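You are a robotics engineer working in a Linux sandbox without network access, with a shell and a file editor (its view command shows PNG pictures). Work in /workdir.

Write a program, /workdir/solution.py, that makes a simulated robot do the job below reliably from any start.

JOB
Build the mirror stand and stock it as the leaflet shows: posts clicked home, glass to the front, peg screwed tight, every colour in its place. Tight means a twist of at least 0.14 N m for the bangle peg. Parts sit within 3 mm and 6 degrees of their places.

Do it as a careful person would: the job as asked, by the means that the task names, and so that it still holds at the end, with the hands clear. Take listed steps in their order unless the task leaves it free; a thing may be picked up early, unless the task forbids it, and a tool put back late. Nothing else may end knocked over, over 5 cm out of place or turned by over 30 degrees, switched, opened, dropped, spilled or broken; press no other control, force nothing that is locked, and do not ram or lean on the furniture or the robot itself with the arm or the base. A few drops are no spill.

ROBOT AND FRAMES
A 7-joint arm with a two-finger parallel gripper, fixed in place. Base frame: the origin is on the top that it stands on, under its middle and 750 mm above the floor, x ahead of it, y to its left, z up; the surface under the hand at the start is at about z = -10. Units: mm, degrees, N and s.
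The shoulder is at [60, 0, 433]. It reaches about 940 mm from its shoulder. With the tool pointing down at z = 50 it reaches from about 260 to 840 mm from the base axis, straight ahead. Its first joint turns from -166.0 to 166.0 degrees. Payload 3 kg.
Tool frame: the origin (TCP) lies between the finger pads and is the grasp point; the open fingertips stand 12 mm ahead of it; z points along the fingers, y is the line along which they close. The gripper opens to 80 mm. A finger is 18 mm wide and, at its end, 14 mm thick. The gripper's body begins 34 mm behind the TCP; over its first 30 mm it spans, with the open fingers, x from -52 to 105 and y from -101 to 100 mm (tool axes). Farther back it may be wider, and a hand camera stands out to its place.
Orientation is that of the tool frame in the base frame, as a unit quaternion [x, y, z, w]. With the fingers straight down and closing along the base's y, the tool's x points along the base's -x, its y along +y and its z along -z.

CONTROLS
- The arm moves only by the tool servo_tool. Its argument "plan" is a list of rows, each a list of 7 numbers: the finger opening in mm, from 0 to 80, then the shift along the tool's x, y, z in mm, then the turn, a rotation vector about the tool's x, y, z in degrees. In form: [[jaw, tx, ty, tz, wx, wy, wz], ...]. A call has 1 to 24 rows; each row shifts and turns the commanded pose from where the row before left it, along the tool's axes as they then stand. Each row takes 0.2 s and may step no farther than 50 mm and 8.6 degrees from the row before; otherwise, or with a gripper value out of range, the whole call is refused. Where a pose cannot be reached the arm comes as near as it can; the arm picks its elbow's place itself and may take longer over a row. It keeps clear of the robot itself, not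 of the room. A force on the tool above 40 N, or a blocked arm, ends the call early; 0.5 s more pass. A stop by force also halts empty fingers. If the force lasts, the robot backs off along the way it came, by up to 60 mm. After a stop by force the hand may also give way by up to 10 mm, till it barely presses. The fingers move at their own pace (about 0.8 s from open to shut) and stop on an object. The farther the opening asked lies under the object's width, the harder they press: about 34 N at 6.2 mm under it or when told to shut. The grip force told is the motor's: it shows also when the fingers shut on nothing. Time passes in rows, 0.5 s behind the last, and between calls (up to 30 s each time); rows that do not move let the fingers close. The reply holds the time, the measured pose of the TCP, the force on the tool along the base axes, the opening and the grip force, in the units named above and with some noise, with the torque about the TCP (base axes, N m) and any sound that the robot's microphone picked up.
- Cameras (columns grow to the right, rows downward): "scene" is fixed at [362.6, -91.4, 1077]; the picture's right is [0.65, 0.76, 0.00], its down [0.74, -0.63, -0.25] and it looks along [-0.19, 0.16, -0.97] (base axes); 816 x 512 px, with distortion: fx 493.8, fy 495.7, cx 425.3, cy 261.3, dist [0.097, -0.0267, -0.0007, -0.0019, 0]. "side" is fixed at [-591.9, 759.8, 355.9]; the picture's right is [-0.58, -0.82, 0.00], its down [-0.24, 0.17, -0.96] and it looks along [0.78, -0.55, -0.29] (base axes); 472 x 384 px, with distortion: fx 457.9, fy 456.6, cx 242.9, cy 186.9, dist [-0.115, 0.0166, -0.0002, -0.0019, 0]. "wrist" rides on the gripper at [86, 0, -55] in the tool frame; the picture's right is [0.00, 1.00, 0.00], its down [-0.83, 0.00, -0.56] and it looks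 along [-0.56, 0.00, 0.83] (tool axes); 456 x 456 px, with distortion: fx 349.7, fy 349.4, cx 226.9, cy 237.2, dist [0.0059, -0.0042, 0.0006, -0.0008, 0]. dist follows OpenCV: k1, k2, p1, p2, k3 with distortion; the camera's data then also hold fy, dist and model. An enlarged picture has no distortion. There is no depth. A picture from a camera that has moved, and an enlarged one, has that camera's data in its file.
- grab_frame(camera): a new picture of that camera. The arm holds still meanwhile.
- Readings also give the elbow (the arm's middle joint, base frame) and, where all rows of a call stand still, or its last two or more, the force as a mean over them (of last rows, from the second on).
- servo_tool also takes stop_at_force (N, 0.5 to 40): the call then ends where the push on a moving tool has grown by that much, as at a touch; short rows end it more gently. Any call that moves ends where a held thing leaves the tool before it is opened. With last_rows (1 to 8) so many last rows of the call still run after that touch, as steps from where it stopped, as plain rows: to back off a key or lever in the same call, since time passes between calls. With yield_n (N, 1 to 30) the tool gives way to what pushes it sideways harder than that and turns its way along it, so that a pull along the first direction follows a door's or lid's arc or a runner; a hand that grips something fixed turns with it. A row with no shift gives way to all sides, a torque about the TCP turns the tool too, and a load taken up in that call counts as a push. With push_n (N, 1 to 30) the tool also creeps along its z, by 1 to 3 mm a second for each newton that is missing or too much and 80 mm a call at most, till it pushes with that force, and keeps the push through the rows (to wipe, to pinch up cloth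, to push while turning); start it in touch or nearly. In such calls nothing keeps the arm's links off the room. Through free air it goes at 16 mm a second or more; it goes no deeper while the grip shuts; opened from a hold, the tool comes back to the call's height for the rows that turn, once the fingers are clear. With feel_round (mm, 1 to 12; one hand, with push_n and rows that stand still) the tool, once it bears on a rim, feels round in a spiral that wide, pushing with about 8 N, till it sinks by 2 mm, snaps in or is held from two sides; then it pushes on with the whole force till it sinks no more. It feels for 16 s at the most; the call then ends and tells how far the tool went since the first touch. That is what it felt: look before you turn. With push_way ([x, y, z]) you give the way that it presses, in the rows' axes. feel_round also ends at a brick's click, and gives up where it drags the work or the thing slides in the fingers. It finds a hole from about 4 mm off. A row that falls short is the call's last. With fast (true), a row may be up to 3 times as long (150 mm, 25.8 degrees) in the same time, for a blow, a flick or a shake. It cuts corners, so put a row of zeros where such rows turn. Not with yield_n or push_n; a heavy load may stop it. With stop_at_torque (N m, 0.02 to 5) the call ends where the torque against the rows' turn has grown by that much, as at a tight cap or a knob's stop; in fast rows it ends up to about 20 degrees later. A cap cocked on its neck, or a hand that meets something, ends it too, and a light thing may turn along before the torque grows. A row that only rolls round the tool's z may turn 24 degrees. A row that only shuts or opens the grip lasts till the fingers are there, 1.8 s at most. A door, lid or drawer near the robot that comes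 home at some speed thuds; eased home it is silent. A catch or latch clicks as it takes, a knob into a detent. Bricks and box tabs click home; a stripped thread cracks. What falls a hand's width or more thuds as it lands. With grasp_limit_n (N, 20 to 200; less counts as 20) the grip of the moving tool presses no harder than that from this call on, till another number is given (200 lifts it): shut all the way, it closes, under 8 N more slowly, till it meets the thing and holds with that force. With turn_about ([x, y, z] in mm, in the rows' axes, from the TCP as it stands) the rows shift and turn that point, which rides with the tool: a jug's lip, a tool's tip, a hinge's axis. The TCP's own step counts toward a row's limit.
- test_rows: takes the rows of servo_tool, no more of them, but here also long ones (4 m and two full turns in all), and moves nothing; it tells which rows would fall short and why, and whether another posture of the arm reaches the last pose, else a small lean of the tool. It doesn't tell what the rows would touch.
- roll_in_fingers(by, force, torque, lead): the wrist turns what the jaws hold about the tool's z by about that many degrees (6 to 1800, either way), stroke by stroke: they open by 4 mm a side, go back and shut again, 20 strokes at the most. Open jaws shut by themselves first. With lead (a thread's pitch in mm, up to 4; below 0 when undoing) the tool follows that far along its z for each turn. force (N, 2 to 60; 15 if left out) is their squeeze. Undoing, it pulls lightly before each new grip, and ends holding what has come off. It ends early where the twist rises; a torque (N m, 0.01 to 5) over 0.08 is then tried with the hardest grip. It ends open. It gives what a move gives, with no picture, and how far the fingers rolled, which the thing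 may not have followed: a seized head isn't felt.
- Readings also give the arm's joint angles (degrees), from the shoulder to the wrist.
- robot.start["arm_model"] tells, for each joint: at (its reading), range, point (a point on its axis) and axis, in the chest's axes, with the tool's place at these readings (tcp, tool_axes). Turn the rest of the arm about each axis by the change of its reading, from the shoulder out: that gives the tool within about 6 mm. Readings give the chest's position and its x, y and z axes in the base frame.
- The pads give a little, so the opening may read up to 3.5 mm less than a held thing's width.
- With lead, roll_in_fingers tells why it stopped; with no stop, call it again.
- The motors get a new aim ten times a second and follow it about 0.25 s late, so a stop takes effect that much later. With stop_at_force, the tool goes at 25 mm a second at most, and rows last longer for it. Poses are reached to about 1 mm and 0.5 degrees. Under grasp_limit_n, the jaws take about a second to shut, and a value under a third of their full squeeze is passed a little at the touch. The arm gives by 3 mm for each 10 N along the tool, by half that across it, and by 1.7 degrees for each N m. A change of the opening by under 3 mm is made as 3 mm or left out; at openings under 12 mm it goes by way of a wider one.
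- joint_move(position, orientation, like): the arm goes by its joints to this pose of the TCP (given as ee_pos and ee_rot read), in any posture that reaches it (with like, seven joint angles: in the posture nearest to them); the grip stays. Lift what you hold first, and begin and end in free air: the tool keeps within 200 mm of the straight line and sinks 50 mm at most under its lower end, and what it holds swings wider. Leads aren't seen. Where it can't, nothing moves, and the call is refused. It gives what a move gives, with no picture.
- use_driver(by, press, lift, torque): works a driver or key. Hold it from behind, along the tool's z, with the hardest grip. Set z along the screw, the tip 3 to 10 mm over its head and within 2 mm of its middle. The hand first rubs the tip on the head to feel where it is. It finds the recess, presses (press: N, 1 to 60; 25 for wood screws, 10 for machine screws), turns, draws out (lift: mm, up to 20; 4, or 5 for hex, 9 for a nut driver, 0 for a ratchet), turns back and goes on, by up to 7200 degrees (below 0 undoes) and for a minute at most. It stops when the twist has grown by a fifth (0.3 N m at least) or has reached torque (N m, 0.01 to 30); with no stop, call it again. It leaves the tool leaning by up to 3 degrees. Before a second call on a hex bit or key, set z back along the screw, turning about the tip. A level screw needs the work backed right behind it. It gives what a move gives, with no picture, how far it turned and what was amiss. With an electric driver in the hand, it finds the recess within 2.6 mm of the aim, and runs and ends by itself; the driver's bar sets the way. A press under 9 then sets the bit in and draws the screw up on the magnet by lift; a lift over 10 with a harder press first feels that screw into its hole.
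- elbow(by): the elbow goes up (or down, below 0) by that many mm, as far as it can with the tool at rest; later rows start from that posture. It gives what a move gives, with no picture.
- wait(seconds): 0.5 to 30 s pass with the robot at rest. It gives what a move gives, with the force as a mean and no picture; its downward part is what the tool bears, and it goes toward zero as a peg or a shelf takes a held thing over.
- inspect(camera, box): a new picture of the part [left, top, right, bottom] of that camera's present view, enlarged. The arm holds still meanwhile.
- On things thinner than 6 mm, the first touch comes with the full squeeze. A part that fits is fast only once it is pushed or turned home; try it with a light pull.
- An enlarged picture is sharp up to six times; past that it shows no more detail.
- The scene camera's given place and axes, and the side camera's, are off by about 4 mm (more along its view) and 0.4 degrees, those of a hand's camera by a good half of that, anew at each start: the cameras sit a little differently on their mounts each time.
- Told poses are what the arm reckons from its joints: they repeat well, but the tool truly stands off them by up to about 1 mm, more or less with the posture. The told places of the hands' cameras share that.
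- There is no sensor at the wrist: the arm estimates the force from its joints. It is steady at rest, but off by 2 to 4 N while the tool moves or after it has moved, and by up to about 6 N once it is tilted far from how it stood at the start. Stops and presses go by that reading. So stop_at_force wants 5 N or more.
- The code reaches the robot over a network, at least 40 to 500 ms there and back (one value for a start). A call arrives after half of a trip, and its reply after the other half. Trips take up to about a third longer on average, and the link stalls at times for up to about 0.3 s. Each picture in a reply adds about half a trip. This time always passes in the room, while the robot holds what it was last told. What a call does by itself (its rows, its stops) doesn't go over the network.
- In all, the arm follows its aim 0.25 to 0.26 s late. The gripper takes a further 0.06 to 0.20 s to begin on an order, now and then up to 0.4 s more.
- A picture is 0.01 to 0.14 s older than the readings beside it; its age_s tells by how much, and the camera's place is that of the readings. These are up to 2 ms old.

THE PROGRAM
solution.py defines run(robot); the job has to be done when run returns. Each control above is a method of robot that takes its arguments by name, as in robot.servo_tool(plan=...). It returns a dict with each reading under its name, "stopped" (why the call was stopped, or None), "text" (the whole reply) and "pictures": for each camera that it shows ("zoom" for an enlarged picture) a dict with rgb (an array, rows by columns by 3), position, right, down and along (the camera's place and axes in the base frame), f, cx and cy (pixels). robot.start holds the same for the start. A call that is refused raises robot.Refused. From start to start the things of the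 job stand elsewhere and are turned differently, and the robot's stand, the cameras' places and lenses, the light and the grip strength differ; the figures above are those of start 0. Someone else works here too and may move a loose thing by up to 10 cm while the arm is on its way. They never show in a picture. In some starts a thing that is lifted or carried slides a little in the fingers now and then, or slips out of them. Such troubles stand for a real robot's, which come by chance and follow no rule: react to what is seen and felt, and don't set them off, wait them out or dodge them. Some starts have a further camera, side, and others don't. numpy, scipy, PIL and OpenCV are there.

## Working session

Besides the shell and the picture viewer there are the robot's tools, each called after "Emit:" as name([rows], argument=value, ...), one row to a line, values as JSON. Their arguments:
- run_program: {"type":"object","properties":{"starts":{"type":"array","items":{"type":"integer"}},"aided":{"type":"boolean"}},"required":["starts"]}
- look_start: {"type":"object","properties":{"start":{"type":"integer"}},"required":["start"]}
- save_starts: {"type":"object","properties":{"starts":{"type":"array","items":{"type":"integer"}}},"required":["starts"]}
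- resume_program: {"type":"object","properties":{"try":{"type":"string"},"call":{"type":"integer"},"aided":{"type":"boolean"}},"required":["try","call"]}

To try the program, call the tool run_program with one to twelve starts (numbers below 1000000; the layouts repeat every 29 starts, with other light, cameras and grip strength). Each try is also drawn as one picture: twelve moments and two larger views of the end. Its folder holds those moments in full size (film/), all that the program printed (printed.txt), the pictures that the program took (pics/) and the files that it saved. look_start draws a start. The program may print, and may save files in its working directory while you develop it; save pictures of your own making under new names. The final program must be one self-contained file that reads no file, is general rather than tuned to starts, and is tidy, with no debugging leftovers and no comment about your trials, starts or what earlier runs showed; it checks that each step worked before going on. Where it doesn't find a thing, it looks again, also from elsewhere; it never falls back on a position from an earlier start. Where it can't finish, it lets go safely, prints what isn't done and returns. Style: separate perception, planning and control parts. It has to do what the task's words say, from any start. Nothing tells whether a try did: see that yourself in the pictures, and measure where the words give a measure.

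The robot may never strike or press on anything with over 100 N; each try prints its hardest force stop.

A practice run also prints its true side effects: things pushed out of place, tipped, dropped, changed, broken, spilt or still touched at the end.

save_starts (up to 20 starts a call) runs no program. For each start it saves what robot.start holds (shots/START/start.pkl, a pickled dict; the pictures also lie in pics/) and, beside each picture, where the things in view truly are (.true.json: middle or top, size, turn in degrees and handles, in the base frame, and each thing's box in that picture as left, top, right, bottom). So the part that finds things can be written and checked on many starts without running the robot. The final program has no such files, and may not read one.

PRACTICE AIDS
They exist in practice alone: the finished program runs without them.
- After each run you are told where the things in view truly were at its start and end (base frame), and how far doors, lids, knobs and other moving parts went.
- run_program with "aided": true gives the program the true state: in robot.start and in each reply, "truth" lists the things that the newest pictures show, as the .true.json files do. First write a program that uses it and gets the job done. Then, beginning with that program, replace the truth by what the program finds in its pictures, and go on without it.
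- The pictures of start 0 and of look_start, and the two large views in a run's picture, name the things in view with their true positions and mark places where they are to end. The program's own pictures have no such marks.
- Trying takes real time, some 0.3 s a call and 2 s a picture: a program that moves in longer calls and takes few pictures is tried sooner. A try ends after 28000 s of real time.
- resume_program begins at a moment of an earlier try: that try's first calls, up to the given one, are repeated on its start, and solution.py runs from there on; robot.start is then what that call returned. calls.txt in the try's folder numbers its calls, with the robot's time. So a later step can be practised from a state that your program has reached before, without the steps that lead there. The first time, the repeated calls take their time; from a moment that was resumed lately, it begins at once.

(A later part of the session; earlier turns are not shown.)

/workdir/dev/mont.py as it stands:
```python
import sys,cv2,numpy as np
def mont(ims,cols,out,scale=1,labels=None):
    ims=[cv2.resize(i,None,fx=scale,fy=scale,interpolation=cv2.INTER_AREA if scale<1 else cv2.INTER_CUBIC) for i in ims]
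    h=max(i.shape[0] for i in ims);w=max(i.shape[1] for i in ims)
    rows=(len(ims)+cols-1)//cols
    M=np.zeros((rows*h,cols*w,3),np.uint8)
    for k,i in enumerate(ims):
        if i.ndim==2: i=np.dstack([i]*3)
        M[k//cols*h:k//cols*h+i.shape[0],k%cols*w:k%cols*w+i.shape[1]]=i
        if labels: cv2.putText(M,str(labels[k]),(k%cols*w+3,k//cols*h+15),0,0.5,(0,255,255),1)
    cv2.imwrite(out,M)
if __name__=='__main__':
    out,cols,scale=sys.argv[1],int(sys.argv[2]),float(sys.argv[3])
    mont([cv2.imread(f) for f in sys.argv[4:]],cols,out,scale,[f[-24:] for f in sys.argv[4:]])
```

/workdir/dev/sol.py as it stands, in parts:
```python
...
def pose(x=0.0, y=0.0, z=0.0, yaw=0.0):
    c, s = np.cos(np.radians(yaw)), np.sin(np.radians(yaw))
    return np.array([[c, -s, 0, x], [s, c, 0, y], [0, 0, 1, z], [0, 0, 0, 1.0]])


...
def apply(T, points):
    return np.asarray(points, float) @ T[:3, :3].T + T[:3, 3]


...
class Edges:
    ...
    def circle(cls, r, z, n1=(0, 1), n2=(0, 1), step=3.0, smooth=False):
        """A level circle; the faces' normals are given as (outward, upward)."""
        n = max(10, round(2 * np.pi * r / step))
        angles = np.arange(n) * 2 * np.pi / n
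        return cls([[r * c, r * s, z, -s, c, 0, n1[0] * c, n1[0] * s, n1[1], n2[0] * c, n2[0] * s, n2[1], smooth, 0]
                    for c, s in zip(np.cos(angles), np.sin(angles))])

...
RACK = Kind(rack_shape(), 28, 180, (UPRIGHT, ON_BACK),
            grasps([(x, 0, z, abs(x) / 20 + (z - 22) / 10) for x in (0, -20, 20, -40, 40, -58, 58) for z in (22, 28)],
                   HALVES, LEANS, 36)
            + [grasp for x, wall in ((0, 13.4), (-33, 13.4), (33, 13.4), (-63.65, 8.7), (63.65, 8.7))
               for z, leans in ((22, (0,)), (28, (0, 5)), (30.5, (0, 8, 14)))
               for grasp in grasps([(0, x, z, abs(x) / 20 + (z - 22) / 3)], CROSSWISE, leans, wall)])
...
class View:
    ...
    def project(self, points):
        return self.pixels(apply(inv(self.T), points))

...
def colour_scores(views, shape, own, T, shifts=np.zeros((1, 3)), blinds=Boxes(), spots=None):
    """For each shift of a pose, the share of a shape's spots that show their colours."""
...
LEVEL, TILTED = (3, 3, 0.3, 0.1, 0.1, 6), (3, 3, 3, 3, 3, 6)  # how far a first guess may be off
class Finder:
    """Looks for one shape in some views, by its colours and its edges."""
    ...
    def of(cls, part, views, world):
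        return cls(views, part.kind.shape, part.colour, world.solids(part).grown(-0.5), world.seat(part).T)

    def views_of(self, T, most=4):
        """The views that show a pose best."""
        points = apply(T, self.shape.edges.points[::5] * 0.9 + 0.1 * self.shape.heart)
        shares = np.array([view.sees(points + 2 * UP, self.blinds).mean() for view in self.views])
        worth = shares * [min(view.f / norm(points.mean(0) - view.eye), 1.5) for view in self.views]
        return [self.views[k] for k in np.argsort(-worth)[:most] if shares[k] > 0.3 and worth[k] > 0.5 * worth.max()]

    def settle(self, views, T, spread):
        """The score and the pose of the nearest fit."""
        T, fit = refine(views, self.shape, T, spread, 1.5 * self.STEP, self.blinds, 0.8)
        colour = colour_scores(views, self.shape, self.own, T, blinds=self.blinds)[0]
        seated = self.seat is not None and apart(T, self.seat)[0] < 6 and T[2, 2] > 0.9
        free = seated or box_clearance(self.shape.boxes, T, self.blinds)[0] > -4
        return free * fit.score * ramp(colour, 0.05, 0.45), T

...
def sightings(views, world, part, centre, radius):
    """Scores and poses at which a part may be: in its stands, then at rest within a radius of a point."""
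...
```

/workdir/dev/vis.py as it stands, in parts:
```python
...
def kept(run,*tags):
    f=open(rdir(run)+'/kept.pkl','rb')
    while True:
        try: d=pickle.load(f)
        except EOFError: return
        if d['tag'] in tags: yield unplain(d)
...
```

```bash
cd /workdir/dev && cat parts/64_hand.py; grep -n "rack" ../runs/032_start4/printed.txt | sed 's/  */ /g' | cut -c1-200 | head -20;  grep -n "rack" ../runs/032_start28/printed.txt | sed 's/  */ /g' | cut -c1-200 | head
```

```text
TIGHT, SCREW_TWIST = 0.14, 0.33  # N m
PUSH, SCREW_GRIP = 12.0, 26.0  # N
RING = np.array([pose(yaw=a)[:3, 0] for a in (0, 180, 60, 240, 120, 300)])
PROBES = (np.vstack([(0, 0, 0), 1.3 * RING]),  # level offsets at which a seat is tried; x runs along the pads
          np.vstack([(0, 0, 0), 2.6 * RING[:2], 4.4 * RING[:2], 2.6 * RING[2:], 6.2 * RING[:2]]))


class Fitter:
    """Takes parts and fits them into their seats."""

    def __init__(self, arm, world, scout):
        self.arm, self.world, self.scout = arm, world, scout
        self.part = self.grasp = None  # the part in the hand and how it is held
        self.origin = None  # the seat that it was taken from

    def hold(self, part, grasp):
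        self.part, self.grasp = part, grasp
        self.scout.load = Boxes() if part is None else part.kind.shape.boxes.at(inv(grasp.T))

    def travel_to(self, tool, station):
        self.scout.target = station.tool
        q = solve_joints(tool[None], station.q)[0]
        if np.isnan(q).any():
            raise Setback("the arm does not reach there")
        self.scout.travel(q, [blend(tool, station.tool, t) for t in (0.33, 0.67, 1)])

    def has_dropped(self):
        """Whether the part has left the fingers; it then counts as lost below the hand."""
        if self.part is None or self.arm.width > min(self.grasp.width - 3, 6):
            return False
        print(f"The {self.part.name} has slipped out of the hand.")
        self.part.last_place = self.arm.tool[:3, 3]
        self.hold(None, None)
        self.arm.set_jaw(14)
        return True

    def check_grip(self):
        if self.has_dropped():
            raise Moved("the hand is empty")

    def reach_in(self, goal):
        """Brings the empty fingers to a pose, trying to either side where they land on a rim; tells whether they got there."""
        arm, back = self.arm, unit((self.arm.tool - goal)[:3, 3])
        arm.move(shifted(goal, 24 * back), step=5, stop_at_force=9)
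        for aside in (0, 0, 0.9, -0.9, 1.8, -1.8):
            away = max(apart(arm.tool, goal)[0], 16)
            for distance in (away + 7, away + 4.5, away + 2):
                arm.move(shifted(goal @ pose(aside), distance * back))
            blocked = arm.move(goal @ pose(aside), step=3, stop_at_force=9) and apart(arm.tool, goal)[0] > 2 + abs(aside)
            log('at grasp', blocked, (inv(goal) @ arm.tool)[:3, 3], rotvec(inv(goal) @ arm.tool))
            if not blocked:
                return True
        return False

    def pick(self, part, take):
        arm = self.arm
        self.travel_to(take.clear, take)
        arm.set_jaw(take.opening)
        planned = part.T
        if not self.scout.check(part):
            raise Moved(f"the {part.name} is not where it was")
        goal = part.kind.aligned(part.T, planned) @ take.grasp.T
        if max(np.divide(apart(goal, take.tool), (3, 4))) > 1:
            raise Moved(f"the {part.name} has shifted")
        arm.move(shifted(goal, take.clear[:3, 3] - take.tool[:3, 3]))
        blocked = not self.reach_in(goal)
        if not blocked:
            arm.set_jaw(0)
            log('grip', arm.width, take.grasp.width, arm.reading['grip_force'], arm.force)
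        if blocked or not -4.5 < arm.width - take.grasp.width < 3:
            arm.set_jaw(take.opening)
            arm.move(take.clear, step=12)
            part.lose()
            raise Setback(f"the fingers did not get hold of the {part.name}")
        miss = inv(goal) @ arm.tool  # the closing fingers put right what is missed across them
        self.hold(part, Grasp(take.grasp.T @ twist([miss[0, 3], 0, miss[2, 3], 0, rotvec(miss)[1], 0]), take.grasp.width))
        self.origin, part.T, part.taken = present_seat(self.world, part, part.T), None, True
        arm.nudge((self.origin.entry + HOVER) * UP, step=10)
        self.check_grip()

    def look_at_held(self):
        kind, held = self.part.kind, inv(self.grasp.T)
        view = self.arm.look(kind.shape.boxes.at(self.arm.tool @ held).corners(), 14)
        held, score = fit_in_hand(view, kind, held)
        log('held', score, (held @ self.grasp.T)[:3, 3], rotvec(held @ self.grasp.T))
        keep('held', view=view, name=self.part.name, T=held, T0=inv(self.grasp.T))
        if score > 0.3:
            self.hold(self.part, Grasp(inv(held), self.grasp.width))

    def bring(self, give, seat):
        """Carries the held part over a seat and looks at both; gives the station and the tool's goal as they then are."""
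        world, part = self.world, self.part
        for _ in range(4):
            self.travel_to(raised(give.tool, seat.entry + HOVER - give.height), give)
            self.check_grip()
            if seat.final:
                self.scout.track_board(part)
                seat = world.seat(part)
            self.look_at_held()
            goal = part.kind.aligned(seat.T, give.tool @ inv(self.grasp.T)) @ self.grasp.T
            if max(np.divide(apart(raised(goal, seat.entry + HOVER), self.arm.tool), (4, 2.5))) < 1:
                return give, goal
            give = plan_release(world, part, self.grasp, seat)
            if give is None:
                break
        raise Setback(f"the {part.name} cannot be put there as it is held")

    def sink(self, goal, height, step):
        """Pushes down toward a height over the goal for as long as the part gives; tells how high it ends."""
        before, above = np.inf, (self.arm.tool - goal)[2, 3]
        while above > height + 1 and above < before - 0.5:
            self.check_grip()
            stopped = self.arm.nudge((height - above) * UP, step=step, stop_at_force=PUSH)
            before, above = above, (self.arm.tool - goal)[2, 3]
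            log('sink', stopped, self.arm.tool[:3, 3] - goal[:3, 3], self.arm.force)
        return above

    def insert(self, goal, seat, height, offsets):
        """Brings the held part into its seat, trying round the aim where it lands on the rim; tells whether it went in."""
        arm, foot = self.arm, inv(self.grasp.T)[:3, 3]
        for offset in apply(pose(yaw=yaw_of(goal, 1) - 90), offsets):
            arm.move(raised(goal, seat.entry + 8) @ pose(yaw=-0.8 * np.sign(yaw_of(inv(goal) @ arm.tool))))
            arm.move(raised(goal, seat.entry + 6))
            lean = (goal - arm.tool)[:3, :3] @ foot * (1, 1, 0)
            arm.move(shifted(goal, offset + lean + (seat.entry + 3) * UP))
            log('above', arm.tool[:3, 3] - goal[:3, 3] - lean, rotvec(arm.tool @ inv(goal)), arm.force)
            inside = max(height, seat.entry - 7)
            if self.sink(goal, inside, 1.3) < max(inside + 1.5, seat.entry - 4):
                self.sink(goal, max(height, min(inside, 3)), 2.5)
                return True
        arm.move(raised(goal, seat.entry + HOVER))
        return False

    def press(self, force):
        self.arm.nudge(-UP * (7 + 0.35 * force), step=0.8, stop_at_force=max(5.0, force - max(0, self.arm.force[2] - 2)))

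    def put(self, give, seat):
        arm, part = self.arm, self.part
        for offsets in PROBES:
            give, goal = self.bring(give, seat)
            arm.sounds = ""
            if self.insert(goal, seat, give.height, offsets):
                break
        else:
            raise Setback(f"the {part.name} does not go into its place")
        if not give.height:
            self.press(seat.press)
            if part.kind is POST and seat.final and not arm.sounds:
                self.press(seat.press + 6)
            log('pressed', arm.tool[:3, 3] - goal[:3, 3], arm.force, arm.sounds)
        self.check_grip()
        fast = self.screw() if seat.threaded else part.kind is not POST or bool(arm.sounds)
        arm.set_jaw(give.opening, grasp_limit_n=200)
        part.T = goal @ inv(self.grasp.T)
        self.hold(None, None)
        arm.nudge(give.clear[:3, 3] - give.tool[:3, 3], step=12)
        if seat.final:
            self.confirm(part, fast)
        else:
            self.scout.check(part)

    def confirm(self, part, fast):
        """Looks whether a part sits in its place; it is done if it has also been made fast."""
        self.scout.track_board(part)
        seat = self.world.seat(part)
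        part.T = seat.T
        if not self.scout.check(part, None if part.kind is BANGLE else seat):
            raise Setback(f"the {part.name} is not in its place")
        off, angle = part.kind.misfit(part.T, seat.T)
        part.placed = fast and (seat.threaded or (off < (2.3 if part.kind is BANGLE else 3) and angle < 4))
        log('placed', part.name, part.placed, off, angle)
        if part.placed:
            part.T = seat.T

    def press_home(self, part):
        """Presses on a part that has entered its seat; it is done if its top is then where it belongs."""
        arm, seat = self.arm, self.world.seat(part)
        station = plan_press(self.world, apply(part.T, (0, 0, part.kind.height)))
        if station is not None:
            self.travel_to(station.clear, station)
            arm.set_jaw(0)
            arm.move(raised(station.tool, 3), step=4, stop_at_force=PUSH)
            home = raised(station.tool, (seat.T - part.T)[2, 3] - TIPTOE)
            self.sink(home, 1, 1.0)
            self.press(seat.press)
            log('pressed home', (arm.tool - home)[2, 3])
            if abs(arm.tool - home)[2, 3] < 2.4:
                part.T, part.placed = seat.T, True
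            arm.move(station.clear, step=12)

    def screw_home(self, part):
        """Takes hold of the peg where it stands on its stud and screws it tight."""
        arm, seat = self.arm, self.world.seat(part)
        station = min(giving_stations(self.world, part, seat, part.kind.grasps), key=lambda s: s.cost, default=None)
        if station is not None:
            self.travel_to(station.clear, station)
            arm.set_jaw(56)
            arm.move(raised(station.tool, 2), step=4, stop_at_force=PUSH)
            arm.set_jaw(0)
            fast = self.screw()
            arm.set_jaw(56, grasp_limit_n=200)
            arm.nudge(UP * BACK, step=12)
            self.confirm(part, fast)

    def slide(self, slide):
        """Slides a thing along and looks where it is then; gives the shift that it made."""
        arm, station, before = self.arm, slide.station, slide.T[:3, 3].copy()
        self.travel_to(station.clear, station)
        arm.set_jaw(station.opening)
        if self.reach_in(station.tool):
            arm.set_jaw(station.opening if slide.play.any() else 0)
            arm.nudge(slide.play + slide.by, step=2, stop_at_force=28)
            log('slid', (arm.tool - station.tool)[:3, 3], slide.by, slide.play, arm.force, arm.width)
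            self.world.slide(slide.T, slide.motion(norm((arm.tool - station.tool)[:3, 3] - slide.play) / norm(slide.by)))
            arm.set_jaw(station.opening)
            arm.nudge(-0.7 * slide.play)
        else:
            self.world.mishaps.append(station.tool)
        arm.nudge(station.clear[:3, 3] - station.tool[:3, 3], step=12)
        if slide.T is self.world.board:
            self.scout.find_board()
        else:
            self.scout.review(self.scout.look_over(slide.T[:3, 3]))
        return slide.T[:3, 3] - before

    def set_down(self):
        """Gets the hand empty: the part goes back to where it was, or to another free place."""
        world, part = self.world, self.part
        for seat in [self.origin] + resting_places(world, part, self.origin.T):
            give = plan_release(world, part, self.grasp, seat)
            try:
                if give is not None:
                    self.put(give, seat)
            except Setback as setback:
                print("Setback:", setback)
            if self.part is None:
                return
        self.arm.nudge(UP * (world.table - self.arm.tool[2, 3]), step=3, stop_at_force=8)
        self.arm.set_jaw(min(80, self.arm.width + 12), grasp_limit_n=200)
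        self.hold(None, None)
        self.arm.nudge(UP * BACK, step=12)

    def screw(self):
        """Turns the peg stroke by stroke; tells whether the twist, as it falls away when the fingers open, got enough."""
        arm = self.arm
        start, turned = arm.tool, 0.0
        low, high = roll_range(start, arm.joints, self.world.obstacles())
        log('range', low, high)
        while turned < 360 * (STUD_TURNS + 3) and high > low:
            begin = yaw_of(inv(start) @ arm.tool)
            end = start @ pose(z=STUD_PITCH * min((turned + high - begin) / 360, STUD_TURNS), yaw=high)
            if arm.move(end, stop_at_torque=SCREW_TWIST, grasp_limit_n=SCREW_GRIP):
                arm.move(arm.tool @ pose(yaw=1.5))
            turned += yaw_of(inv(start) @ arm.tool) - begin
            twisting = arm.reading["torque"][2]
            arm.set_jaw(52)
            log('stroke', turned, twisting, twisting - arm.reading["torque"][2], arm.tool[:3, 3] - start[:3, 3])
            if twisting - arm.reading["torque"][2] > 1.5 * TIGHT:
                return True
            arm.move(end @ pose(yaw=low - high))
            arm.set_jaw(0)
        return False
25:[51] spot lipstick rack 0.42 [ 445.24 -127.15 21.77 -0.17 -0.97 -0.16]
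50:[85] spot lipstick rack 0.36 [ 367.8 -126.89 10.55 0.6 0.8 -0.04]
52:[91] spot lipstick rack 0.33 [ 456.35 -128.82 21.44 -0.25 -0.97 -0.01]
62:[100] spot lipstick rack 0.62 [380.96 67.07 10.58 -0.77 0.62 0.13]
151:Setback: there is no way to move the lipstick rack
155:open: ['brush holder', 'lipstick rack', 'red lipstick'] 558 s
21:[47] spot lipstick rack 0.77 [377.57 -34.19 11.75 -0.73 -0.68 -0.01]
152:Setback: there is no way to move the lipstick rack
156:open: ['lipstick rack', 'red lipstick', 'pink lipstick'] 592 s
```

```bash
cd /workdir/dev && cat parts/34_finder.py; cat > d5.py <<'EOF'
from vis import *
import sys
np.set_printoptions(precision=2,suppress=True,linewidth=200)
ims=[]
for r in sys.argv[1:]:
    t=[x for x in next(kept(r,'truth'))['all'] if 'rack' in x['name']][0];print(t)
    d=next(kept(r,'survey'));W=d['world'];vs=d['views']
    c=np.array(t['centre'])
    for v in vs:
        u=v.project(c[None])[0]
        if 30<u[0]<v.rgb.shape[1]-30 and 30<u[1]<v.rgb.shape[0]-30:
            im=np.ascontiguousarray(v.rgb[...,::-1]).astype(np.uint8);cv2.circle(im,tuple(int(x) for x in u),3,(0,255,0),-1);ims.append(cv2.resize(im,(450,450)))
print(len(ims))
ims+=[ims[0]*0]*(-len(ims)%3)
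cv2.imwrite('/tmp/a.png',np.vstack([np.hstack(ims[k:k+3]) for k in range(0,len(ims),3)]))
EOF
python3 d5.py 32.4 32.28
```

```text
SURE, LIKELY = 0.55, 0.42  # scores of a sighting
LEVEL, TILTED = (3, 3, 0.3, 0.1, 0.1, 6), (3, 3, 3, 3, 3, 6)  # how far a first guess may be off


class Finder:
    """Looks for one shape in some views, by its colours and its edges."""

    STEP = 4.0

    def __init__(self, views, shape, own=None, blinds=Boxes(), seat=None):
        self.views, self.shape, self.own, self.blinds, self.seat = views, shape, own, blinds, seat

    @classmethod
    def of(cls, part, views, world):
        return cls(views, part.kind.shape, part.colour, world.solids(part).grown(-0.5), world.seat(part).T)

    def views_of(self, T, most=4):
        """The views that show a pose best."""
        points = apply(T, self.shape.edges.points[::5] * 0.9 + 0.1 * self.shape.heart)
        shares = np.array([view.sees(points + 2 * UP, self.blinds).mean() for view in self.views])
        worth = shares * [min(view.f / norm(points.mean(0) - view.eye), 1.5) for view in self.views]
        return [self.views[k] for k in np.argsort(-worth)[:most] if shares[k] > 0.3 and worth[k] > 0.5 * worth.max()]

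    def settle(self, views, T, spread):
        """The score and the pose of the nearest fit."""
        T, fit = refine(views, self.shape, T, spread, 1.5 * self.STEP, self.blinds, 0.8)
        colour = colour_scores(views, self.shape, self.own, T, blinds=self.blinds)[0]
        seated = self.seat is not None and apart(T, self.seat)[0] < 6 and T[2, 2] > 0.9
        free = seated or box_clearance(self.shape.boxes, T, self.blinds)[0] > -4
        return free * fit.score * ramp(colour, 0.05, 0.45), T

    def near(self, T, shifts, yaws, spread, tries=2):
        """The best sighting among the shifts and turns of a pose."""
        views, guesses = self.views_of(T), []
        for S in spun(T, yaws, self.shape.heart) if views else ():
            scores = (edge_scores(views, self.shape, S, shifts, self.STEP, most=60)
                      * colour_scores(views, self.shape, self.own, S, shifts, spots=self.shape.spots[:30]) ** 0.5)
            guesses.append((scores.max(), shifted(S, shifts[scores.argmax()])))
        guesses = sorted(guesses, key=lambda guess: -guess[0])[:tries]
        sightings = [self.settle(self.views_of(S) or views, S, spread) for score, S in guesses if score > 0.15]
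        return max(sightings, key=lambda sighting: sighting[0], default=(0.0, None))

    def patches(self, T, radius, floor):
        """Patches round a pose where the colour of the shape's heart shows, plainest first: a pose and shifts each."""
        shape, n = self.shape, int(radius / self.STEP)
        cells = np.stack([*np.mgrid[-n:n + 1, -n:n + 1], np.zeros((2 * n + 1,) * 2)], 2)
        shifts = self.STEP * cells.reshape(-1, 3)
        shifts[:, 2] = floor(apply(T, shape.heart) + shifts)
        if len(shape.spots):
            colour = shape.colours_at(shape.heart[None], self.own)[0]
            spots = shape.spots[np.argsort(abs(norm(shape.spots - shape.heart) - 11))[:8]]
            points = apply(T, spots) + shifts[:, None]
            pixels = ((view, view.project(points)) for view in self.views)
            shown = np.sort([(sample(view.likeness(colour), uv) * view.inside(uv)).mean(1) for view, uv in pixels], 0)
        else:
            shown = np.sort([edge_scores([view], shape, T, shifts, self.STEP, most=30) for view in self.views], 0)
        shown = shown[-3:].mean(0)
        hopeful = np.flatnonzero(shown > 0.1)
        shown[hopeful] *= self.blinds.distance(apply(T, shape.heart) + shifts[hopeful]) > 0
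        for _ in range(5):
            peak = shown.argmax()
            if shown[peak] < 0.15:
                return
            away = norm((shifts - shifts[peak])[:, :2])
            reach = np.clip(norm(shape.edges.points - shape.heart).max(), 30, 110)
            labels = ndimage.label(((shown > 0.45 * shown[peak]) & (away < reach)).reshape(cells.shape[:2]))[0]
            patch = ndimage.binary_dilation(labels == labels.flat[peak], iterations=2).ravel()
            yield shifted(T, shifts[peak]), shifts[patch] - shifts[peak]
            shown[patch] = 0


def yaw_steps(shape, T, span):
    """Turns about the upright that are fine enough to search for a shape."""
    count = np.radians(span) * max(level_reach(shape, T), 35) / (1.5 * Finder.STEP)
    return np.linspace(0, span, 1 + int(count), endpoint=False)


def sightings(views, world, part, centre, radius):
    """Scores and poses at which a part may be: in its stands, then at rest within a radius of a point."""
    kind = part.kind
    finder = Finder.of(part, views, world)
    for home in world.homes(part):
        yield finder.near(home, disc_grid(4, 2), (0,), (1.5, 1.5, 0.3, 0.8, 0.8, 1.5))
    starts = [shifted(A, (centre - apply(A, kind.shape.heart)) * (1, 1, 0)) for A in kind.attitudes]
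    for patches in itertools.zip_longest(*(finder.patches(T, radius, world.floor) for T in starts)):
        found = []
        for T, shifts in filter(None, patches):
            upright = T[2, 2] > 0.9
            span = (0 if kind.round else kind.turns.step) if upright else 360
            score, T = finder.near(T, shifts, yaw_steps(kind.shape, T, span), LEVEL if upright else TILTED)
            if score and upright and box_clearance(kind.shape.boxes, T, world.fixtures())[0] < -2.5:
                score, T = finder.settle(finder.views_of(T) or views, raised(T, 4), TILTED)
            found.append((score and score * part.credit(T), T))
            if found[-1][0] > SURE and kind is not PEG:
                break
        yield max(found, key=lambda sighting: sighting[0])


def locate(views, world, part, centre, radius):
    """The first sure sighting of a part, or else the best."""
    best = (0.0, None)
    for sighting in sightings(views, world, part, centre, radius):
        best = max(best, sighting, key=lambda item: item[0])
        if best[0] > SURE and part.kind is not MIRROR:
            break
    return best


def relocate(views, world, part, least=LIKELY):
    """A part's pose as the views show it near where it was: None if it is gone, the old one if they do not show the place."""
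    finder = Finder.of(part, views, world)
    views = finder.views_of(part.T)
    if len(views) < 2:
        return part.T
    score, T = finder.settle(views, part.T, LEVEL)
    log('relocate', part.name, score, *apart(T, part.T))
    return T if score > least else None


def locate_leaflet(views, world):
    finder = Finder(views, LEAFLET)
    found = [finder.near(T, shifts, np.arange(-15, 16, 3.0), (4, 4, 0, 0, 0, 3))
             for T, shifts in finder.patches(world.board @ LEAFLET_PLACE, 220, lambda points: 0.0)
             if apply(inv(world.board), T[:3, 3])[1] > BOARD_HALF[1]]
    return max(found, key=lambda sighting: sighting[0], default=(0.0, None))


def locate_tray(views, shape, rough, radius=66):
    finder = Finder([view.without_shading() for view in views], shape)
    return finder.near(rough, disc_grid(radius, Finder.STEP), np.arange(-12, 12.1, 1.2), (4, 4, 0, 0, 0, 2), 3)
{'name': 'lipstick rack', 'centre': [281.0, -133.0, 10.0], 'size': [136.0, 36.0, 28.0], 'yaw': -26.0, 'tilt': 0, 'foot_top_z': [-4.0, 24.0]}
{'name': 'lipstick rack', 'centre': [374.0, -36.0, 17.0], 'size': [136.0, 36.0, 28.0], 'yaw': -47.0, 'tilt': 0, 'foot_top_z': [3.0, 31.0]}
8
```

View /tmp/a.png

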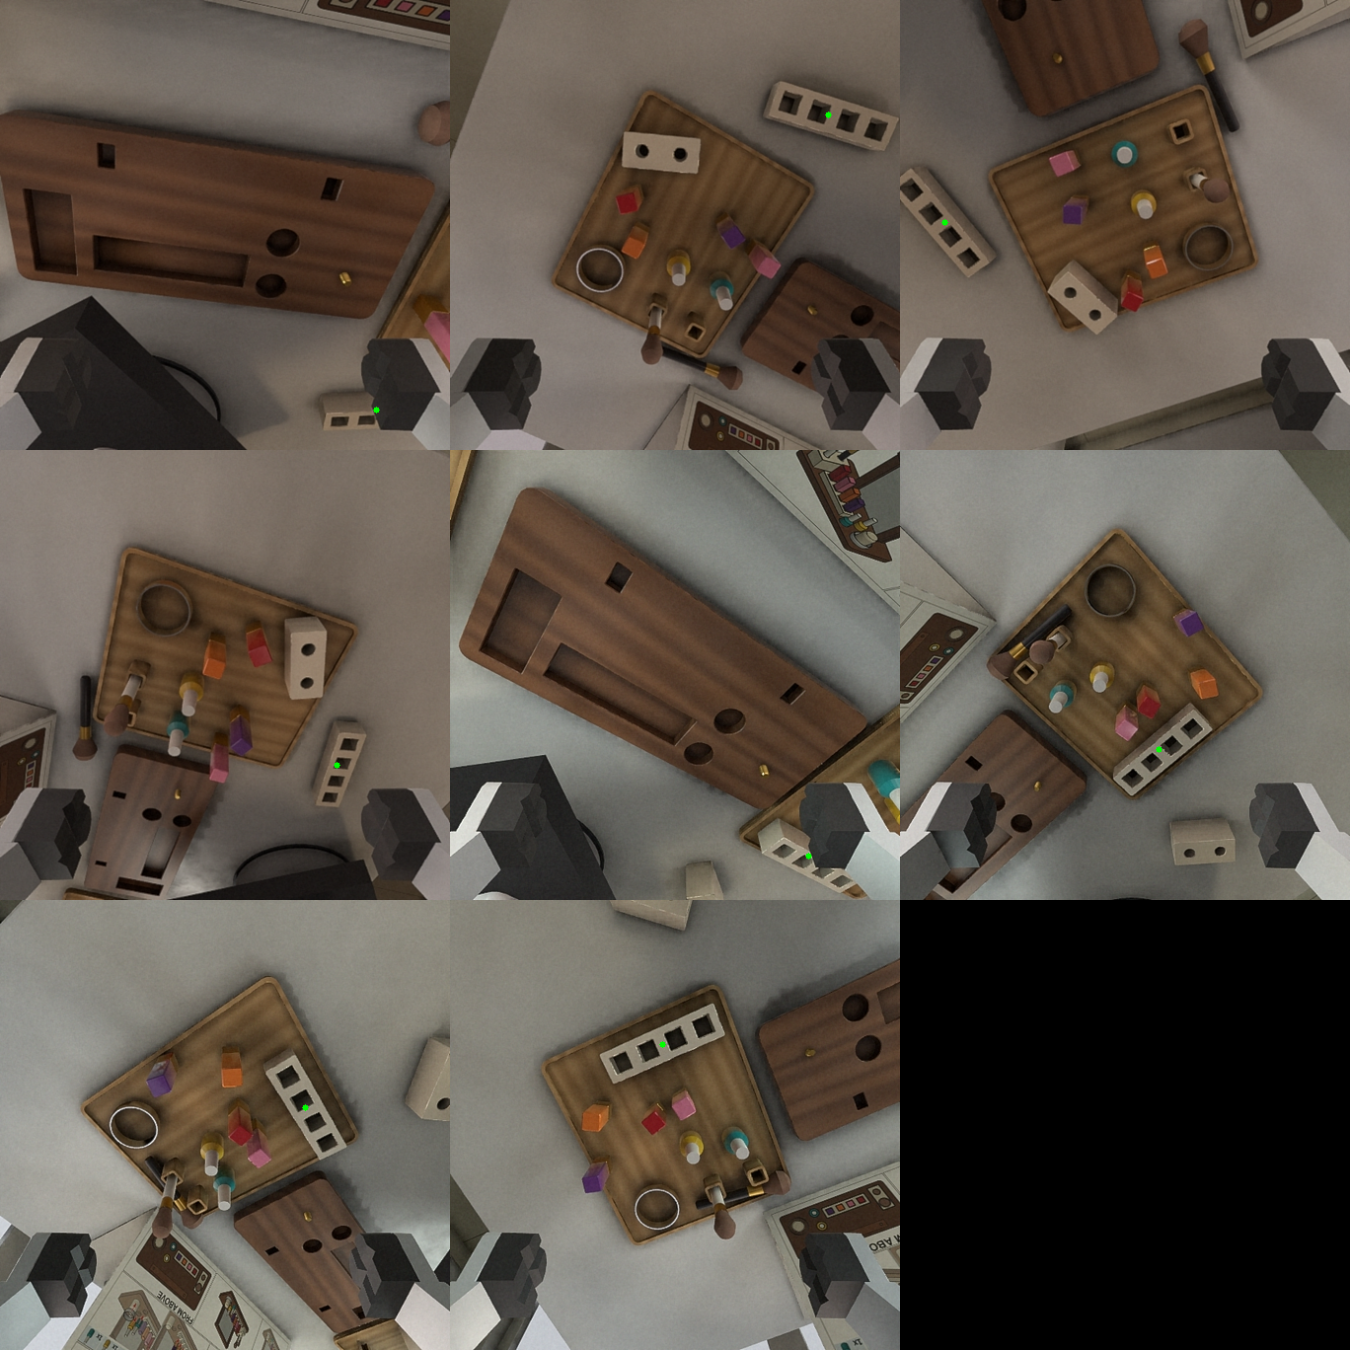

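```bash
cd /workdir/dev && cat parts/30_view.py
```

```text
# ==================================================================== perception


def log_colour(rgb):
    """Log brightness, log of red over green and log of green over blue."""
    log = np.log(rgb + 4.0)
    return np.stack([log.mean(-1), log[..., 0] - log[..., 1], log[..., 1] - log[..., 2]], -1)


class View:
    """An enlarged (hence undistorted) picture and the pose of its camera."""

    def __init__(self, picture, joints=None, cast=None):
        axes = np.column_stack([picture[k] for k in ("right", "down", "along")])
        u, _, vt = np.linalg.svd(axes)
        self.told = np.eye(4)
        self.told[:3, :3], self.told[:3, 3] = u @ vt, picture["position"]
        self.T, self.joints, self.tool = self.told, joints, None
        self.f, self.centre = picture["f"], np.array([picture["cx"], picture["cy"]])
        self.rgb = np.asarray(picture["rgb"])
        self.size = np.array(self.rgb.shape[1::-1])
        self.log = np.log(self.blurred(0.9) + 12)
        self.blinds = Boxes()  # the robot's own parts in this picture
        self.cast = cast  # the hue that white has in this camera's wider pictures
        self._edge_maps, self._likenesses = {}, {}

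    @property
    def eye(self):
        return self.T[:3, 3]

    def blurred(self, sigma):
        return cv2.GaussianBlur(self.rgb.astype(np.float32), (0, 0), sigma)

    def in_frame(self, frame):
        """The same picture, with places reckoned in another frame."""
        view = copy.copy(self)
        view.T, view.blinds = inv(frame) @ self.T, self.blinds.at(inv(frame))
        return view

    def pixels(self, in_camera):
        return self.centre + self.f * in_camera[..., :2] / np.maximum(in_camera[..., 2:], 1.0)

    def project(self, points):
        return self.pixels(apply(inv(self.T), points))

    def inside(self, uv, margin=2.0):
        return ((uv >= margin) & (uv <= self.size - 1 - margin)).all(-1)

    def sees(self, points, blinds=Boxes()):
        return self.inside(self.project(points)) & ~(blinds + self.blinds).hide(points, self.eye)

    def edge_map(self, radius):
        """For eight directions, how clear an edge lies within a radius of each pixel, from 0 to 255."""
        radius = int(round(radius))
        if radius not in self._edge_maps:
            gx, gy = (cv2.Sobel(self.log, -1, *order) / 8 for order in ((1, 0), (0, 1)))
            xx, yy, xy = (gx * gx).sum(2), (gy * gy).sum(2), (gx * gy).sum(2)
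            direction, clear = np.arctan2(2 * xy, xx - yy) / 2, (xx + yy) / (xx + yy + 0.04 ** 2)
            disc = cv2.getStructuringElement(cv2.MORPH_ELLIPSE, (2 * radius + 1,) * 2)
            maps = [cv2.dilate(clear * np.cos(direction - k * np.pi / 8) ** 8, disc) for k in range(8)]
            self._edge_maps[radius] = np.uint8([255 * cv2.GaussianBlur(m, (0, 0), 0.3 + radius / 2) for m in maps])
        return self._edge_maps[radius]

    def colour(self):
        return log_colour(self.blurred(1.0))

    def white(self):
        """The log colour of the table, which is the commonest among bright and nearly grey pixels."""
        colour = self.colour[::4, ::4].reshape(-1, 3)
        colour = colour[colour[:, 0] > np.percentile(colour[:, 0], 40)]
        white = np.array([np.nan, *((0, 0) if self.cast is None else self.cast)])
        for radius in (0.25, 0.12, 0.08) if self.cast is None else (0.07, 0.05):
            near = norm(colour[:, 1:] - white[1:]) < radius
            if near.mean() > 0.1:
                white = np.median(colour[near], 0)
        return white

    def without_shading(self):
        """The same picture with edges only where the hue changes."""
        view = copy.copy(self)
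        view.log, view._edge_maps = np.ascontiguousarray(self.colour[..., 1:]), {}
        return view

    def likeness(self, name):
        """How much each pixel looks like a colour; glass is whatever does not look like the mirror's back."""
        if name == "glass":
            return 1 - self.likeness("cream")
        if name not in self._likenesses:
            a, b, width, darkest, lightest = COLOURS[name]
            colour, along = self.colour - self.white, np.subtract(b, a)
            light, off = colour[..., 0], colour[..., 1:] - a
            off -= np.clip(off @ along / (along @ along), 0, 1)[..., None] * along
            lit = ramp(light, darkest - 0.3, darkest) * ramp(light, lightest + 0.3, lightest)
            if len(self._likenesses) > 3:
                self._likenesses.clear()
            self._likenesses[name] = (np.nan_to_num(lit, nan=1.0) / (1 + (norm(off) / (1.4 * width)) ** 6)).astype(np.float32)
        return self._likenesses[name]

    def on_level(self, uv, z):
        """Where the rays of some pixels meet a level plane."""
        xy = (np.asarray(uv, float) - self.centre) / self.f
        ray = np.concatenate([xy, np.ones_like(xy[..., :1])], -1) @ self.T[:3, :3].T
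        return self.eye + ray * (z - self.eye[2]) / np.minimum(ray[..., 2:], -1e-3)


def sample(image, uv):
    """Bilinear samples of an image at an array of pixel places."""
    flat = uv.reshape(-1, 2).astype(np.float32)
    width = 1024
    grid = np.pad(flat, ((0, -len(flat) % width), (0, 0))).reshape(-1, width, 2)
    values = cv2.remap(image, grid, None, cv2.INTER_LINEAR, borderMode=cv2.BORDER_REPLICATE)
    return values.reshape(grid.shape[0] * width, -1)[:len(flat)].reshape(uv.shape[:-1] + image.shape[2:])


class Trace:
    """The picture edges that lie near a shape's visible edges in one view."""

    STEPS = 41
    CLEAR = 0.03  # step in log brightness per pixel that makes a clear edge

    def __init__(self, view, shape, in_camera, reach, blinds):
        self.view = view
        rows = shape.visible(inv(in_camera)[:3, 3])
        p = apply(in_camera, rows[:, :3])
        keep = view.inside(view.pixels(p)) & (p[:, 2] > 20)
        keep[keep] = ~(blinds + view.blinds).hide(apply(view.T, p[keep]), view.eye)
        self.share = keep.mean() if len(keep) else 0.0
        rows, p = rows[keep], p[keep]
        self.points, self.uv = rows[:, :3], view.pixels(p)
        self.scale = view.f / p[:, 2]
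        tangent = view.pixels(p + rows[:, 3:6] @ in_camera[:3, :3].T) - self.uv
        self.length = np.minimum(norm(tangent) / self.scale, 1)
        tangent = unit(tangent)
        self.normal = tangent[:, ::-1] * (1, -1)
        self.weight = self.length / np.sqrt(1 + (tangent @ tangent.T) ** 8 @ self.length / 6)  # rare directions count more
        self.offset = self.strength = np.zeros((0, 1))
        if len(p):
            self._find_edges(tangent, np.maximum(reach * self.scale, 4.0))

    def _find_edges(self, tangent, reach):
        offset = reach[:, None] * np.linspace(-1, 1, self.STEPS)
        spacing = offset[:, 1:2] - offset[:, :1]
        half = np.maximum(0.7, spacing / 2)[..., None] * self.normal[:, None]
        line = self.uv[:, None] + offset[..., None] * self.normal[:, None]
        line = line + np.array([-1.5, 0, 1.5])[:, None, None, None] * tangent[:, None]
        step = norm((sample(self.view.log, line + half) - sample(self.view.log, line - half)).mean(0)) / 1.4
        left, mid, right = step[:, :-2], step[:, 1:-1], step[:, 2:]
        peak = (mid >= left) & (mid > right)
        shift = np.clip(0.5 * (right - left) / np.maximum(2 * mid - left - right, 1e-9), -0.5, 0.5)
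        self.offset = offset[:, 1:-1] + shift * spacing
        self.strength = np.where(peak, mid, 0)

    def moved(self, in_camera):
        """How far each sample moves across its edge, in pixels, for another pose."""
        return ((self.view.pixels(apply(in_camera, self.points)) - self.uv) * self.normal).sum(1)

    def match(self, moved, tolerance):
        """For each sample the way to its likeliest edge, in pixels, and the trust in that edge."""
        way = self.offset - moved[:, None]
        near = np.exp(-0.5 * (way / np.maximum(tolerance * self.scale, 1.0)[:, None]) ** 2)
        best = np.arange(len(way)), (np.minimum(self.strength, 8 * self.CLEAR) ** 0.7 * near).argmax(1)
        strength = self.strength[best]
        return way[best], near[best] * strength ** 2 / (strength ** 2 + self.CLEAR ** 2)


class Fit:
    """Adjusts the numbers x till the shapes' edges lie on the pictures' edges.

    scene(x) lists (view, shape, the shape's pose in that camera); spread is how
    far each number is expected to lie from zero, reach how far off an edge may be.
    """

    def __init__(self, scene, spread, reach=4.0, blinds=Boxes(), finest=0.4):
        spread = np.asarray(spread, float)
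        self.x = np.zeros(len(spread))
        tolerance = reach / 2
        while True:
            self.traces = [Trace(*item, 2.5 * tolerance, blinds) for item in scene(self.x)]
            self._settle(scene, spread, tolerance)
            if tolerance <= finest:
                break
            tolerance = max(finest, tolerance * 0.6)
        trust = [t.match(m, finest)[1] for t, m in zip(self.traces, self._moved(scene, self.x))]
        self.trust, weight = np.concatenate(trust), np.concatenate([t.weight for t in self.traces])
        self.evidence = self.trust @ weight
        self.score = self.evidence / (weight.sum() + 1)
        self.share = max(t.share for t in self.traces)

    def _moved(self, scene, x):
        return [t.moved(item[2]) for t, item in zip(self.traces, scene(x))]

    def _settle(self, scene, spread, tolerance):
        scale = np.concatenate([t.scale for t in self.traces])
        length = np.concatenate([t.length for t in self.traces])
        noise = np.hypot(1.0, scale * tolerance)
        h = 0.01
        J = np.column_stack([np.concatenate(self._moved(scene, self.x + d)) / h for d in np.eye(len(spread)) * h])
        for _ in range(4):
            matches = [t.match(m, tolerance) for t, m in zip(self.traces, self._moved(scene, self.x))]
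            way, trust = (np.concatenate(part) for part in zip(*matches))
            JW = J.T * (trust * length / noise ** 2)
            self.covariance = np.linalg.inv(JW @ J + np.diag(spread ** -2.0))
            self.x = self.x + self.covariance @ (JW @ way - self.x / spread ** 2)


def refine(views, shape, T, spread, reach=3.0, blinds=Boxes(), finest=0.4, about=None):
    """The pose near T at which a shape fits the views, and that fit.

    spread gives the expected error along the base axes and about them, at a point or the shape's middle.
    """
    middle = pose(*(apply(T, shape.edges.points.mean(0)) if about is None else about))
    local, cameras = inv(middle) @ T, [inv(view.T) @ middle for view in views]

    def scene(x):
        moved = twist(x) @ local
        return [(view, shape, camera @ moved) for view, camera in zip(views, cameras)]

    fit = Fit(scene, np.maximum(spread, 1e-3), reach, blinds, finest)
    return middle @ twist(fit.x) @ local, fit


def disc_grid(radius, step):
    line = np.arange(-(radius // step), radius // step + 1) * step
    grid = np.array([(x, y, 0.0) for x in line for y in line])
    return grid[norm(grid) <= radius]


def colour_scores(views, shape, own, T, shifts=np.zeros((1, 3)), blinds=Boxes(), spots=None):
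    """For each shift of a pose, the share of a shape's spots that show their colours."""
    spots = shape.spots if spots is None else spots
    total, count = np.zeros(len(shifts)), np.zeros(len(shifts))
    for view in views if len(spots) else ():
        eye = apply(inv(T), view.eye)
        fronts = spots + (eye - spots) * shape.boxes.front(spots, eye)[:, None]
        names, fronts = shape.colours_at(fronts, own), apply(T, fronts)
        uv = view.pixels(apply(inv(view.T), fronts) + (shifts @ view.T[:3, :3])[:, None])
        shown = view.inside(uv) & ~(blinds + view.blinds).hide(fronts, view.eye)
        for name in set(names):
            total += (sample(view.likeness(name), uv[:, names == name]) * shown[:, names == name]).sum(1)
        count += shown.sum(1)
    return total / (count + 0.15 * len(spots)) if len(spots) else np.full(len(shifts), 0.7)


def edge_scores(views, shape, T, shifts, step, blinds=Boxes(), most=90):
    """For each shift of a pose, how well a shape's edges show to within half a step."""
    total, weight = np.zeros(len(shifts)), np.zeros(len(shifts))
    for view in views:
        rows = shape.visible(apply(inv(T), view.eye))
        rows = rows[np.linspace(0, len(rows) - 1, min(most, len(rows))).astype(int)]
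        points = apply(T, rows[:, :3])
        shown = ~(blinds + view.blinds).hide(points, view.eye)
        if not shown.any():
            continue
        scale = view.f / norm(points.mean(0) - view.eye)
        along = view.project(points + rows[:, 3:6] @ T[:3, :3].T) - view.project(points)
        direction = np.rint(np.arctan2(along[:, 1], along[:, 0]) * 8 / np.pi + 4).astype(int) % 8
        length = norm(along) / max(norm(along).sum(), 1e-6)
        uv = view.pixels(apply(inv(view.T), points) + (shifts @ view.T[:3, :3])[:, None])
        counts = view.inside(uv) * shown * length
        u, v = np.moveaxis(np.clip(uv + 0.5, 0, view.size - 1).astype(int), 2, 0)
        total += (view.edge_map(min(0.5 * step * scale, 20))[direction, v, u] * counts).sum(1) / 255
        weight += counts.sum(1)
    return total / (weight + 0.15)


def sweep(views, shape, poses, radius, step, blinds=Boxes(), most=90):
    """Slides a shape level about each pose; gives the best edge score and place for each, best first."""
    shifts = disc_grid(radius, step)
    scores = [edge_scores(views, shape, T, shifts, step, blinds, most) for T in poses]
    return sorted(((s.max(), shifted(T, shifts[s.argmax()])) for s, T in zip(scores, poses)), key=lambda item: -item[0])


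def spun(T, angles, about=(0, 0, 0)):
    """The pose turned about the upright through one of its points, by each angle."""
    pivot = pose(*apply(T, about))
    return [pivot @ pose(yaw=a) @ inv(pivot) @ T for a in angles]


def level_reach(shape, T):
    """How far a shape reaches sideways from its heart."""
    return norm((shape.edges.points - shape.heart) @ T[:2, :3].T).max()


def best_fit(views, shape, guesses, spread, reach, blinds=Boxes(), finest=0.4):
    """The best score and pose that any of the guesses can be refined to."""
    fits = [refine(views, shape, T, spread, reach, blinds, finest) for _, T in guesses]
    return max(((fit.score, T) for T, fit in fits), key=lambda item: item[0])


class Calibration:
    """How the wrist camera sits on its mount, and by how much the joints are off their readings."""

    SPREAD = np.array([2.5] * 3 + [0.3] * 3 + [0.12] * 7)

    def __init__(self, x=np.zeros(13)):
        self.camera, self.bias = CAMERA @ twist(x[:6]), x[6:]

    def correction(self, joints):
        told, true = arm_frames([joints, joints + self.bias])[:, 7]
        return true @ inv(told)

    def place(self, view):
        view.tool = self.correction(view.joints) @ view.told @ inv(CAMERA)
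        view.T = view.tool @ self.camera


def calibrate(board_views, finger_views, rough):
    """The calibration and the board's pose that explain views of the board and of the open fingers."""
    boards, fingers = [], []
    guesses = [raised(T, dz) for T in spun(rough, np.arange(-4.5, 5, 1.5)) for dz in (-12, -6, 0, 6, 12)]
    for view in board_views:
        score, T = best_fit([view], BOARD, sweep([view], BOARD, guesses, 36, 4)[:3], (4, 4, 4, 1, 1, 2), 7, finest=0.3)
        log('board view', score)
        if score > 0.6:
            boards.append((view, view.project(apply(T, BOARD.edges.points[::20]))))
    for view in finger_views:
        view = view.in_frame(view.T)
        near = sweep([view], FINGER_MARKS, [raised(inv(CAMERA), dz) for dz in range(-8, 9, 2)], 9, 0.5)
        score, T = best_fit([view], FINGER_MARKS, near[:3], (1, 1, 2, 0.3, 0.3, 0.3), 1, finest=0.15)
        log('finger view', score)
        if score > 0.55:
            fingers.append((view, view.project(apply(T, FINGER_MARKS.edges.points[::8]))))
    if len(boards) < 4 or len(fingers) < 2:
        return None, rough

    def misses(x):
        trial, board, off = Calibration(x[:13]), rough @ pose(*x[13:]), [x[:13] / Calibration.SPREAD]
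        for view, uv in boards:
            trial.place(view)
            off.append((view.project(apply(board, BOARD.edges.points[::20])) - uv)[view.inside(uv)].ravel() / 1.5)
        for view, uv in fingers:
            marks = apply(inv(trial.camera), FINGER_MARKS.edges.points[::8])
            off.append((view.pixels(marks) - uv)[view.inside(uv)].ravel() / 4)
        return np.concatenate(off)

    x = optimize.least_squares(misses, np.zeros(17)).x
    log('calibration', x, np.sqrt((misses(x) ** 2).mean()))
    return Calibration(x[:13]), rough @ pose(*x[13:])


def fit_in_hand(view, kind, held):
    """A held part's pose in the tool's frame and how well it shows there.

    It may have slid between the pads, a little or far, and a rounded one may have cocked.
    """
    pads = turn(x=-90)  # the frame in which the pads are level
    views = [view.in_frame(view.tool @ pads)]
    T = inv(pads) @ held
    best, fit = refine(views, kind.shape, T, (0.7, 0.5, 0.3, 0.4, 0.4, 0.7), 3.0, about=(0, 0, 0))
    score, evidence = fit.score, fit.evidence
    for swing, cock, radius, step in ((24, 0, 15, 1.5), (8, 20, 6, 2), (60, 0, 39, 3)):
        turns = itertools.product(np.arange(-cock, cock + 1, step), np.arange(-swing, swing + 1, step))
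        for _, guess in sweep(views, kind.shape, [turn(x=a) @ pose(yaw=b) @ T for a, b in turns], radius, step)[:3]:
            slid_to, fit = refine(views, kind.shape, guess, (2, 2, 0.3, 0.4 + cock / 12, 0.4, 2), 3.0, about=(0, 0, 0))
            doubt = 0.04 + min(sum(apart(slid_to @ inv(T), pose())) / 200, 0.15)
            if fit.score - doubt > score and fit.evidence > evidence:
                best, score = slid_to, fit.score - doubt
        if score > 0.6:
            break
    return pads @ best, score


def fit_closely(view, part, blinds, seat=None):
    """A part's pose in a close view, or None if it does not show.

    A part that stands free may be off sideways, and one in a seat may sit too high.
    """
    shape = part.kind.shape
    if seat is None:
        yaws = np.arange(-5, 6) * 70 / max(level_reach(shape, part.T), 28)
        guesses = [T for _, T in sweep([view], shape, spun(part.T, yaws, shape.heart), 6, 1.2, blinds)[:4]]
        spread = (1.5, 1.5, 0.3, 0.2, 0.2, 2)
    else:
        guesses = [raised(part.T, dz) for dz in np.arange(3, min(seat.entry, 30) + 1, 3)]
        spread = (0.4, 0.4, 1.5, 1, 1, 1.5)
    fits = [refine([view], shape, T, spread, 3.0, blinds, 0.35, part.T[:3, 3]) for T in [part.T] + guesses]
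    T, fit = max(fits, key=lambda item: item[1].score - apart(item[0], part.T)[0] / 100)
    colour = colour_scores([view], shape, part.colour, T, blinds=blinds)[0]
    log('check', part.name, fit.score, colour, fit.share, T[:3, 3] - part.T[:3, 3], rotvec(T @ inv(part.T)))
    keep('check', view=view, name=part.name, T=T, T0=part.T, blinds=blinds)
    return T if fit.score > 0.52 - 0.16 * ramp(colour, 0.1, 0.5) else None


def fit_board(views, world, blinds, about, radius=15.0, angle=3.0):
    """The board's pose and how well it shows there; it is light and may have slid on the table."""
    shape = world.assembly()
    best, fit = refine(views, shape, world.board, (0.8, 0.8, 0, 0, 0, 0.2), 2.5, blinds, about=about)
    score, step = fit.score, 2 + radius / 30
    guesses = sweep(views, shape, spun(world.board, np.arange(-angle, angle + 0.1, step / 2.5)), radius, step, blinds, 200)
    for _, guess in guesses[:3]:
        slid_to, fit = refine(views, shape, guess, (3, 3, 0, 0, 0, 1), 1.5 * step, blinds, about=about)
        if fit.score > score + 0.06:
            best, score = slid_to, fit.score - 0.05
    return best, score
```

```bash
cd /workdir/dev && cat > d6.py <<'EOF'
from vis import *
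import sys
np.set_printoptions(precision=2,suppress=True,linewidth=200)
for r in sys.argv[1:]:
    t=[x for x in next(kept(r,'truth'))['all'] if 'rack' in x['name']][0]
    d=next(kept(r,'survey'));W=d['world'];vs=d['views']
    p=W.parts['lipstick rack'];F=Finder.of(p,vs,W)
    T=pose(*np.array(t['centre'])-(0,0,14),t['yaw'])
    print('true',F.settle(F.views_of(T),T,LEVEL)[0],colour_scores(F.views_of(T),RACK.shape,'',T),len(RACK.shape.spots))
    for s,T in sightings(vs,W,p,W.stock_tray[:3,3],330): print(round(s,2),None if T is None else (apply(T,RACK.middle),T[:3,2]))
print(RACK.attitudes)
EOF
python3 d6.py 32.4 32.28 32.25
```

```text
true 0.861238110560135 [0.92] 60
0.86 (array([ 281.69, -131.65,    9.7 ]), array([0., 0., 1.]))
0.76 (array([ 282.79, -128.13,    4.62]), array([-0.44, -0.9 ,  0.03]))
0.46 (array([ 324.21, -143.66,   12.64]), array([ 0.4 ,  0.92, -0.03]))
0.27 (array([373.62,  58.42,  16.59]), array([-0.78,  0.63, -0.08]))
0.09 (array([361.61,  44.62,  15.31]), array([ 0.04, -0.03,  1.  ]))
true 0.8687998268210435 [0.8] 60
0.63 (array([ 243.47, -122.27,   17.1 ]), array([-0.99, -0.12, -0.11]))
0.87 (array([374.23, -37.14,  17.18]), array([0., 0., 1.]))
0.66 (array([351.18, -13.08,  16.42]), array([0.02, 0.01, 1.  ]))
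0.3 (array([454.33, 277.27,  11.68]), array([ 0.01, -0.02,  1.  ]))
0.43 (array([452.37, 290.39,  14.33]), array([-0.75, -0.66,  0.08]))
true 0.7849232771127822 [0.89] 60
0.46 (array([473.16, -82.56,  30.19]), array([ 0.77, -0.64, -0.01]))
0.39 (array([429.52, 286.1 ,  21.64]), array([0.62, 0.78, 0.12]))
0.79 (array([ 296.27, -187.89,   14.56]), array([-0., -0.,  1.]))
0.54 (array([ 325.49, -203.18,   14.57]), array([-0., -0.,  1.]))
0.28 (array([ 436.91, -126.62,   30.57]), array([ 0.77, -0.63, -0.01]))
[array([[ 1., -0.,  0.,  0.],
       [ 0.,  1.,  0.,  0.],
       [ 0.,  0.,  1.,  0.],
       [ 0.,  0.,  0.,  1.]]), array([[ 1.,  0.,  0.,  0.],
       [ 0.,  0., -1.,  0.],
       [ 0.,  1.,  0., 18.],
       [ 0.,  0.,  0.,  1.]])]
```

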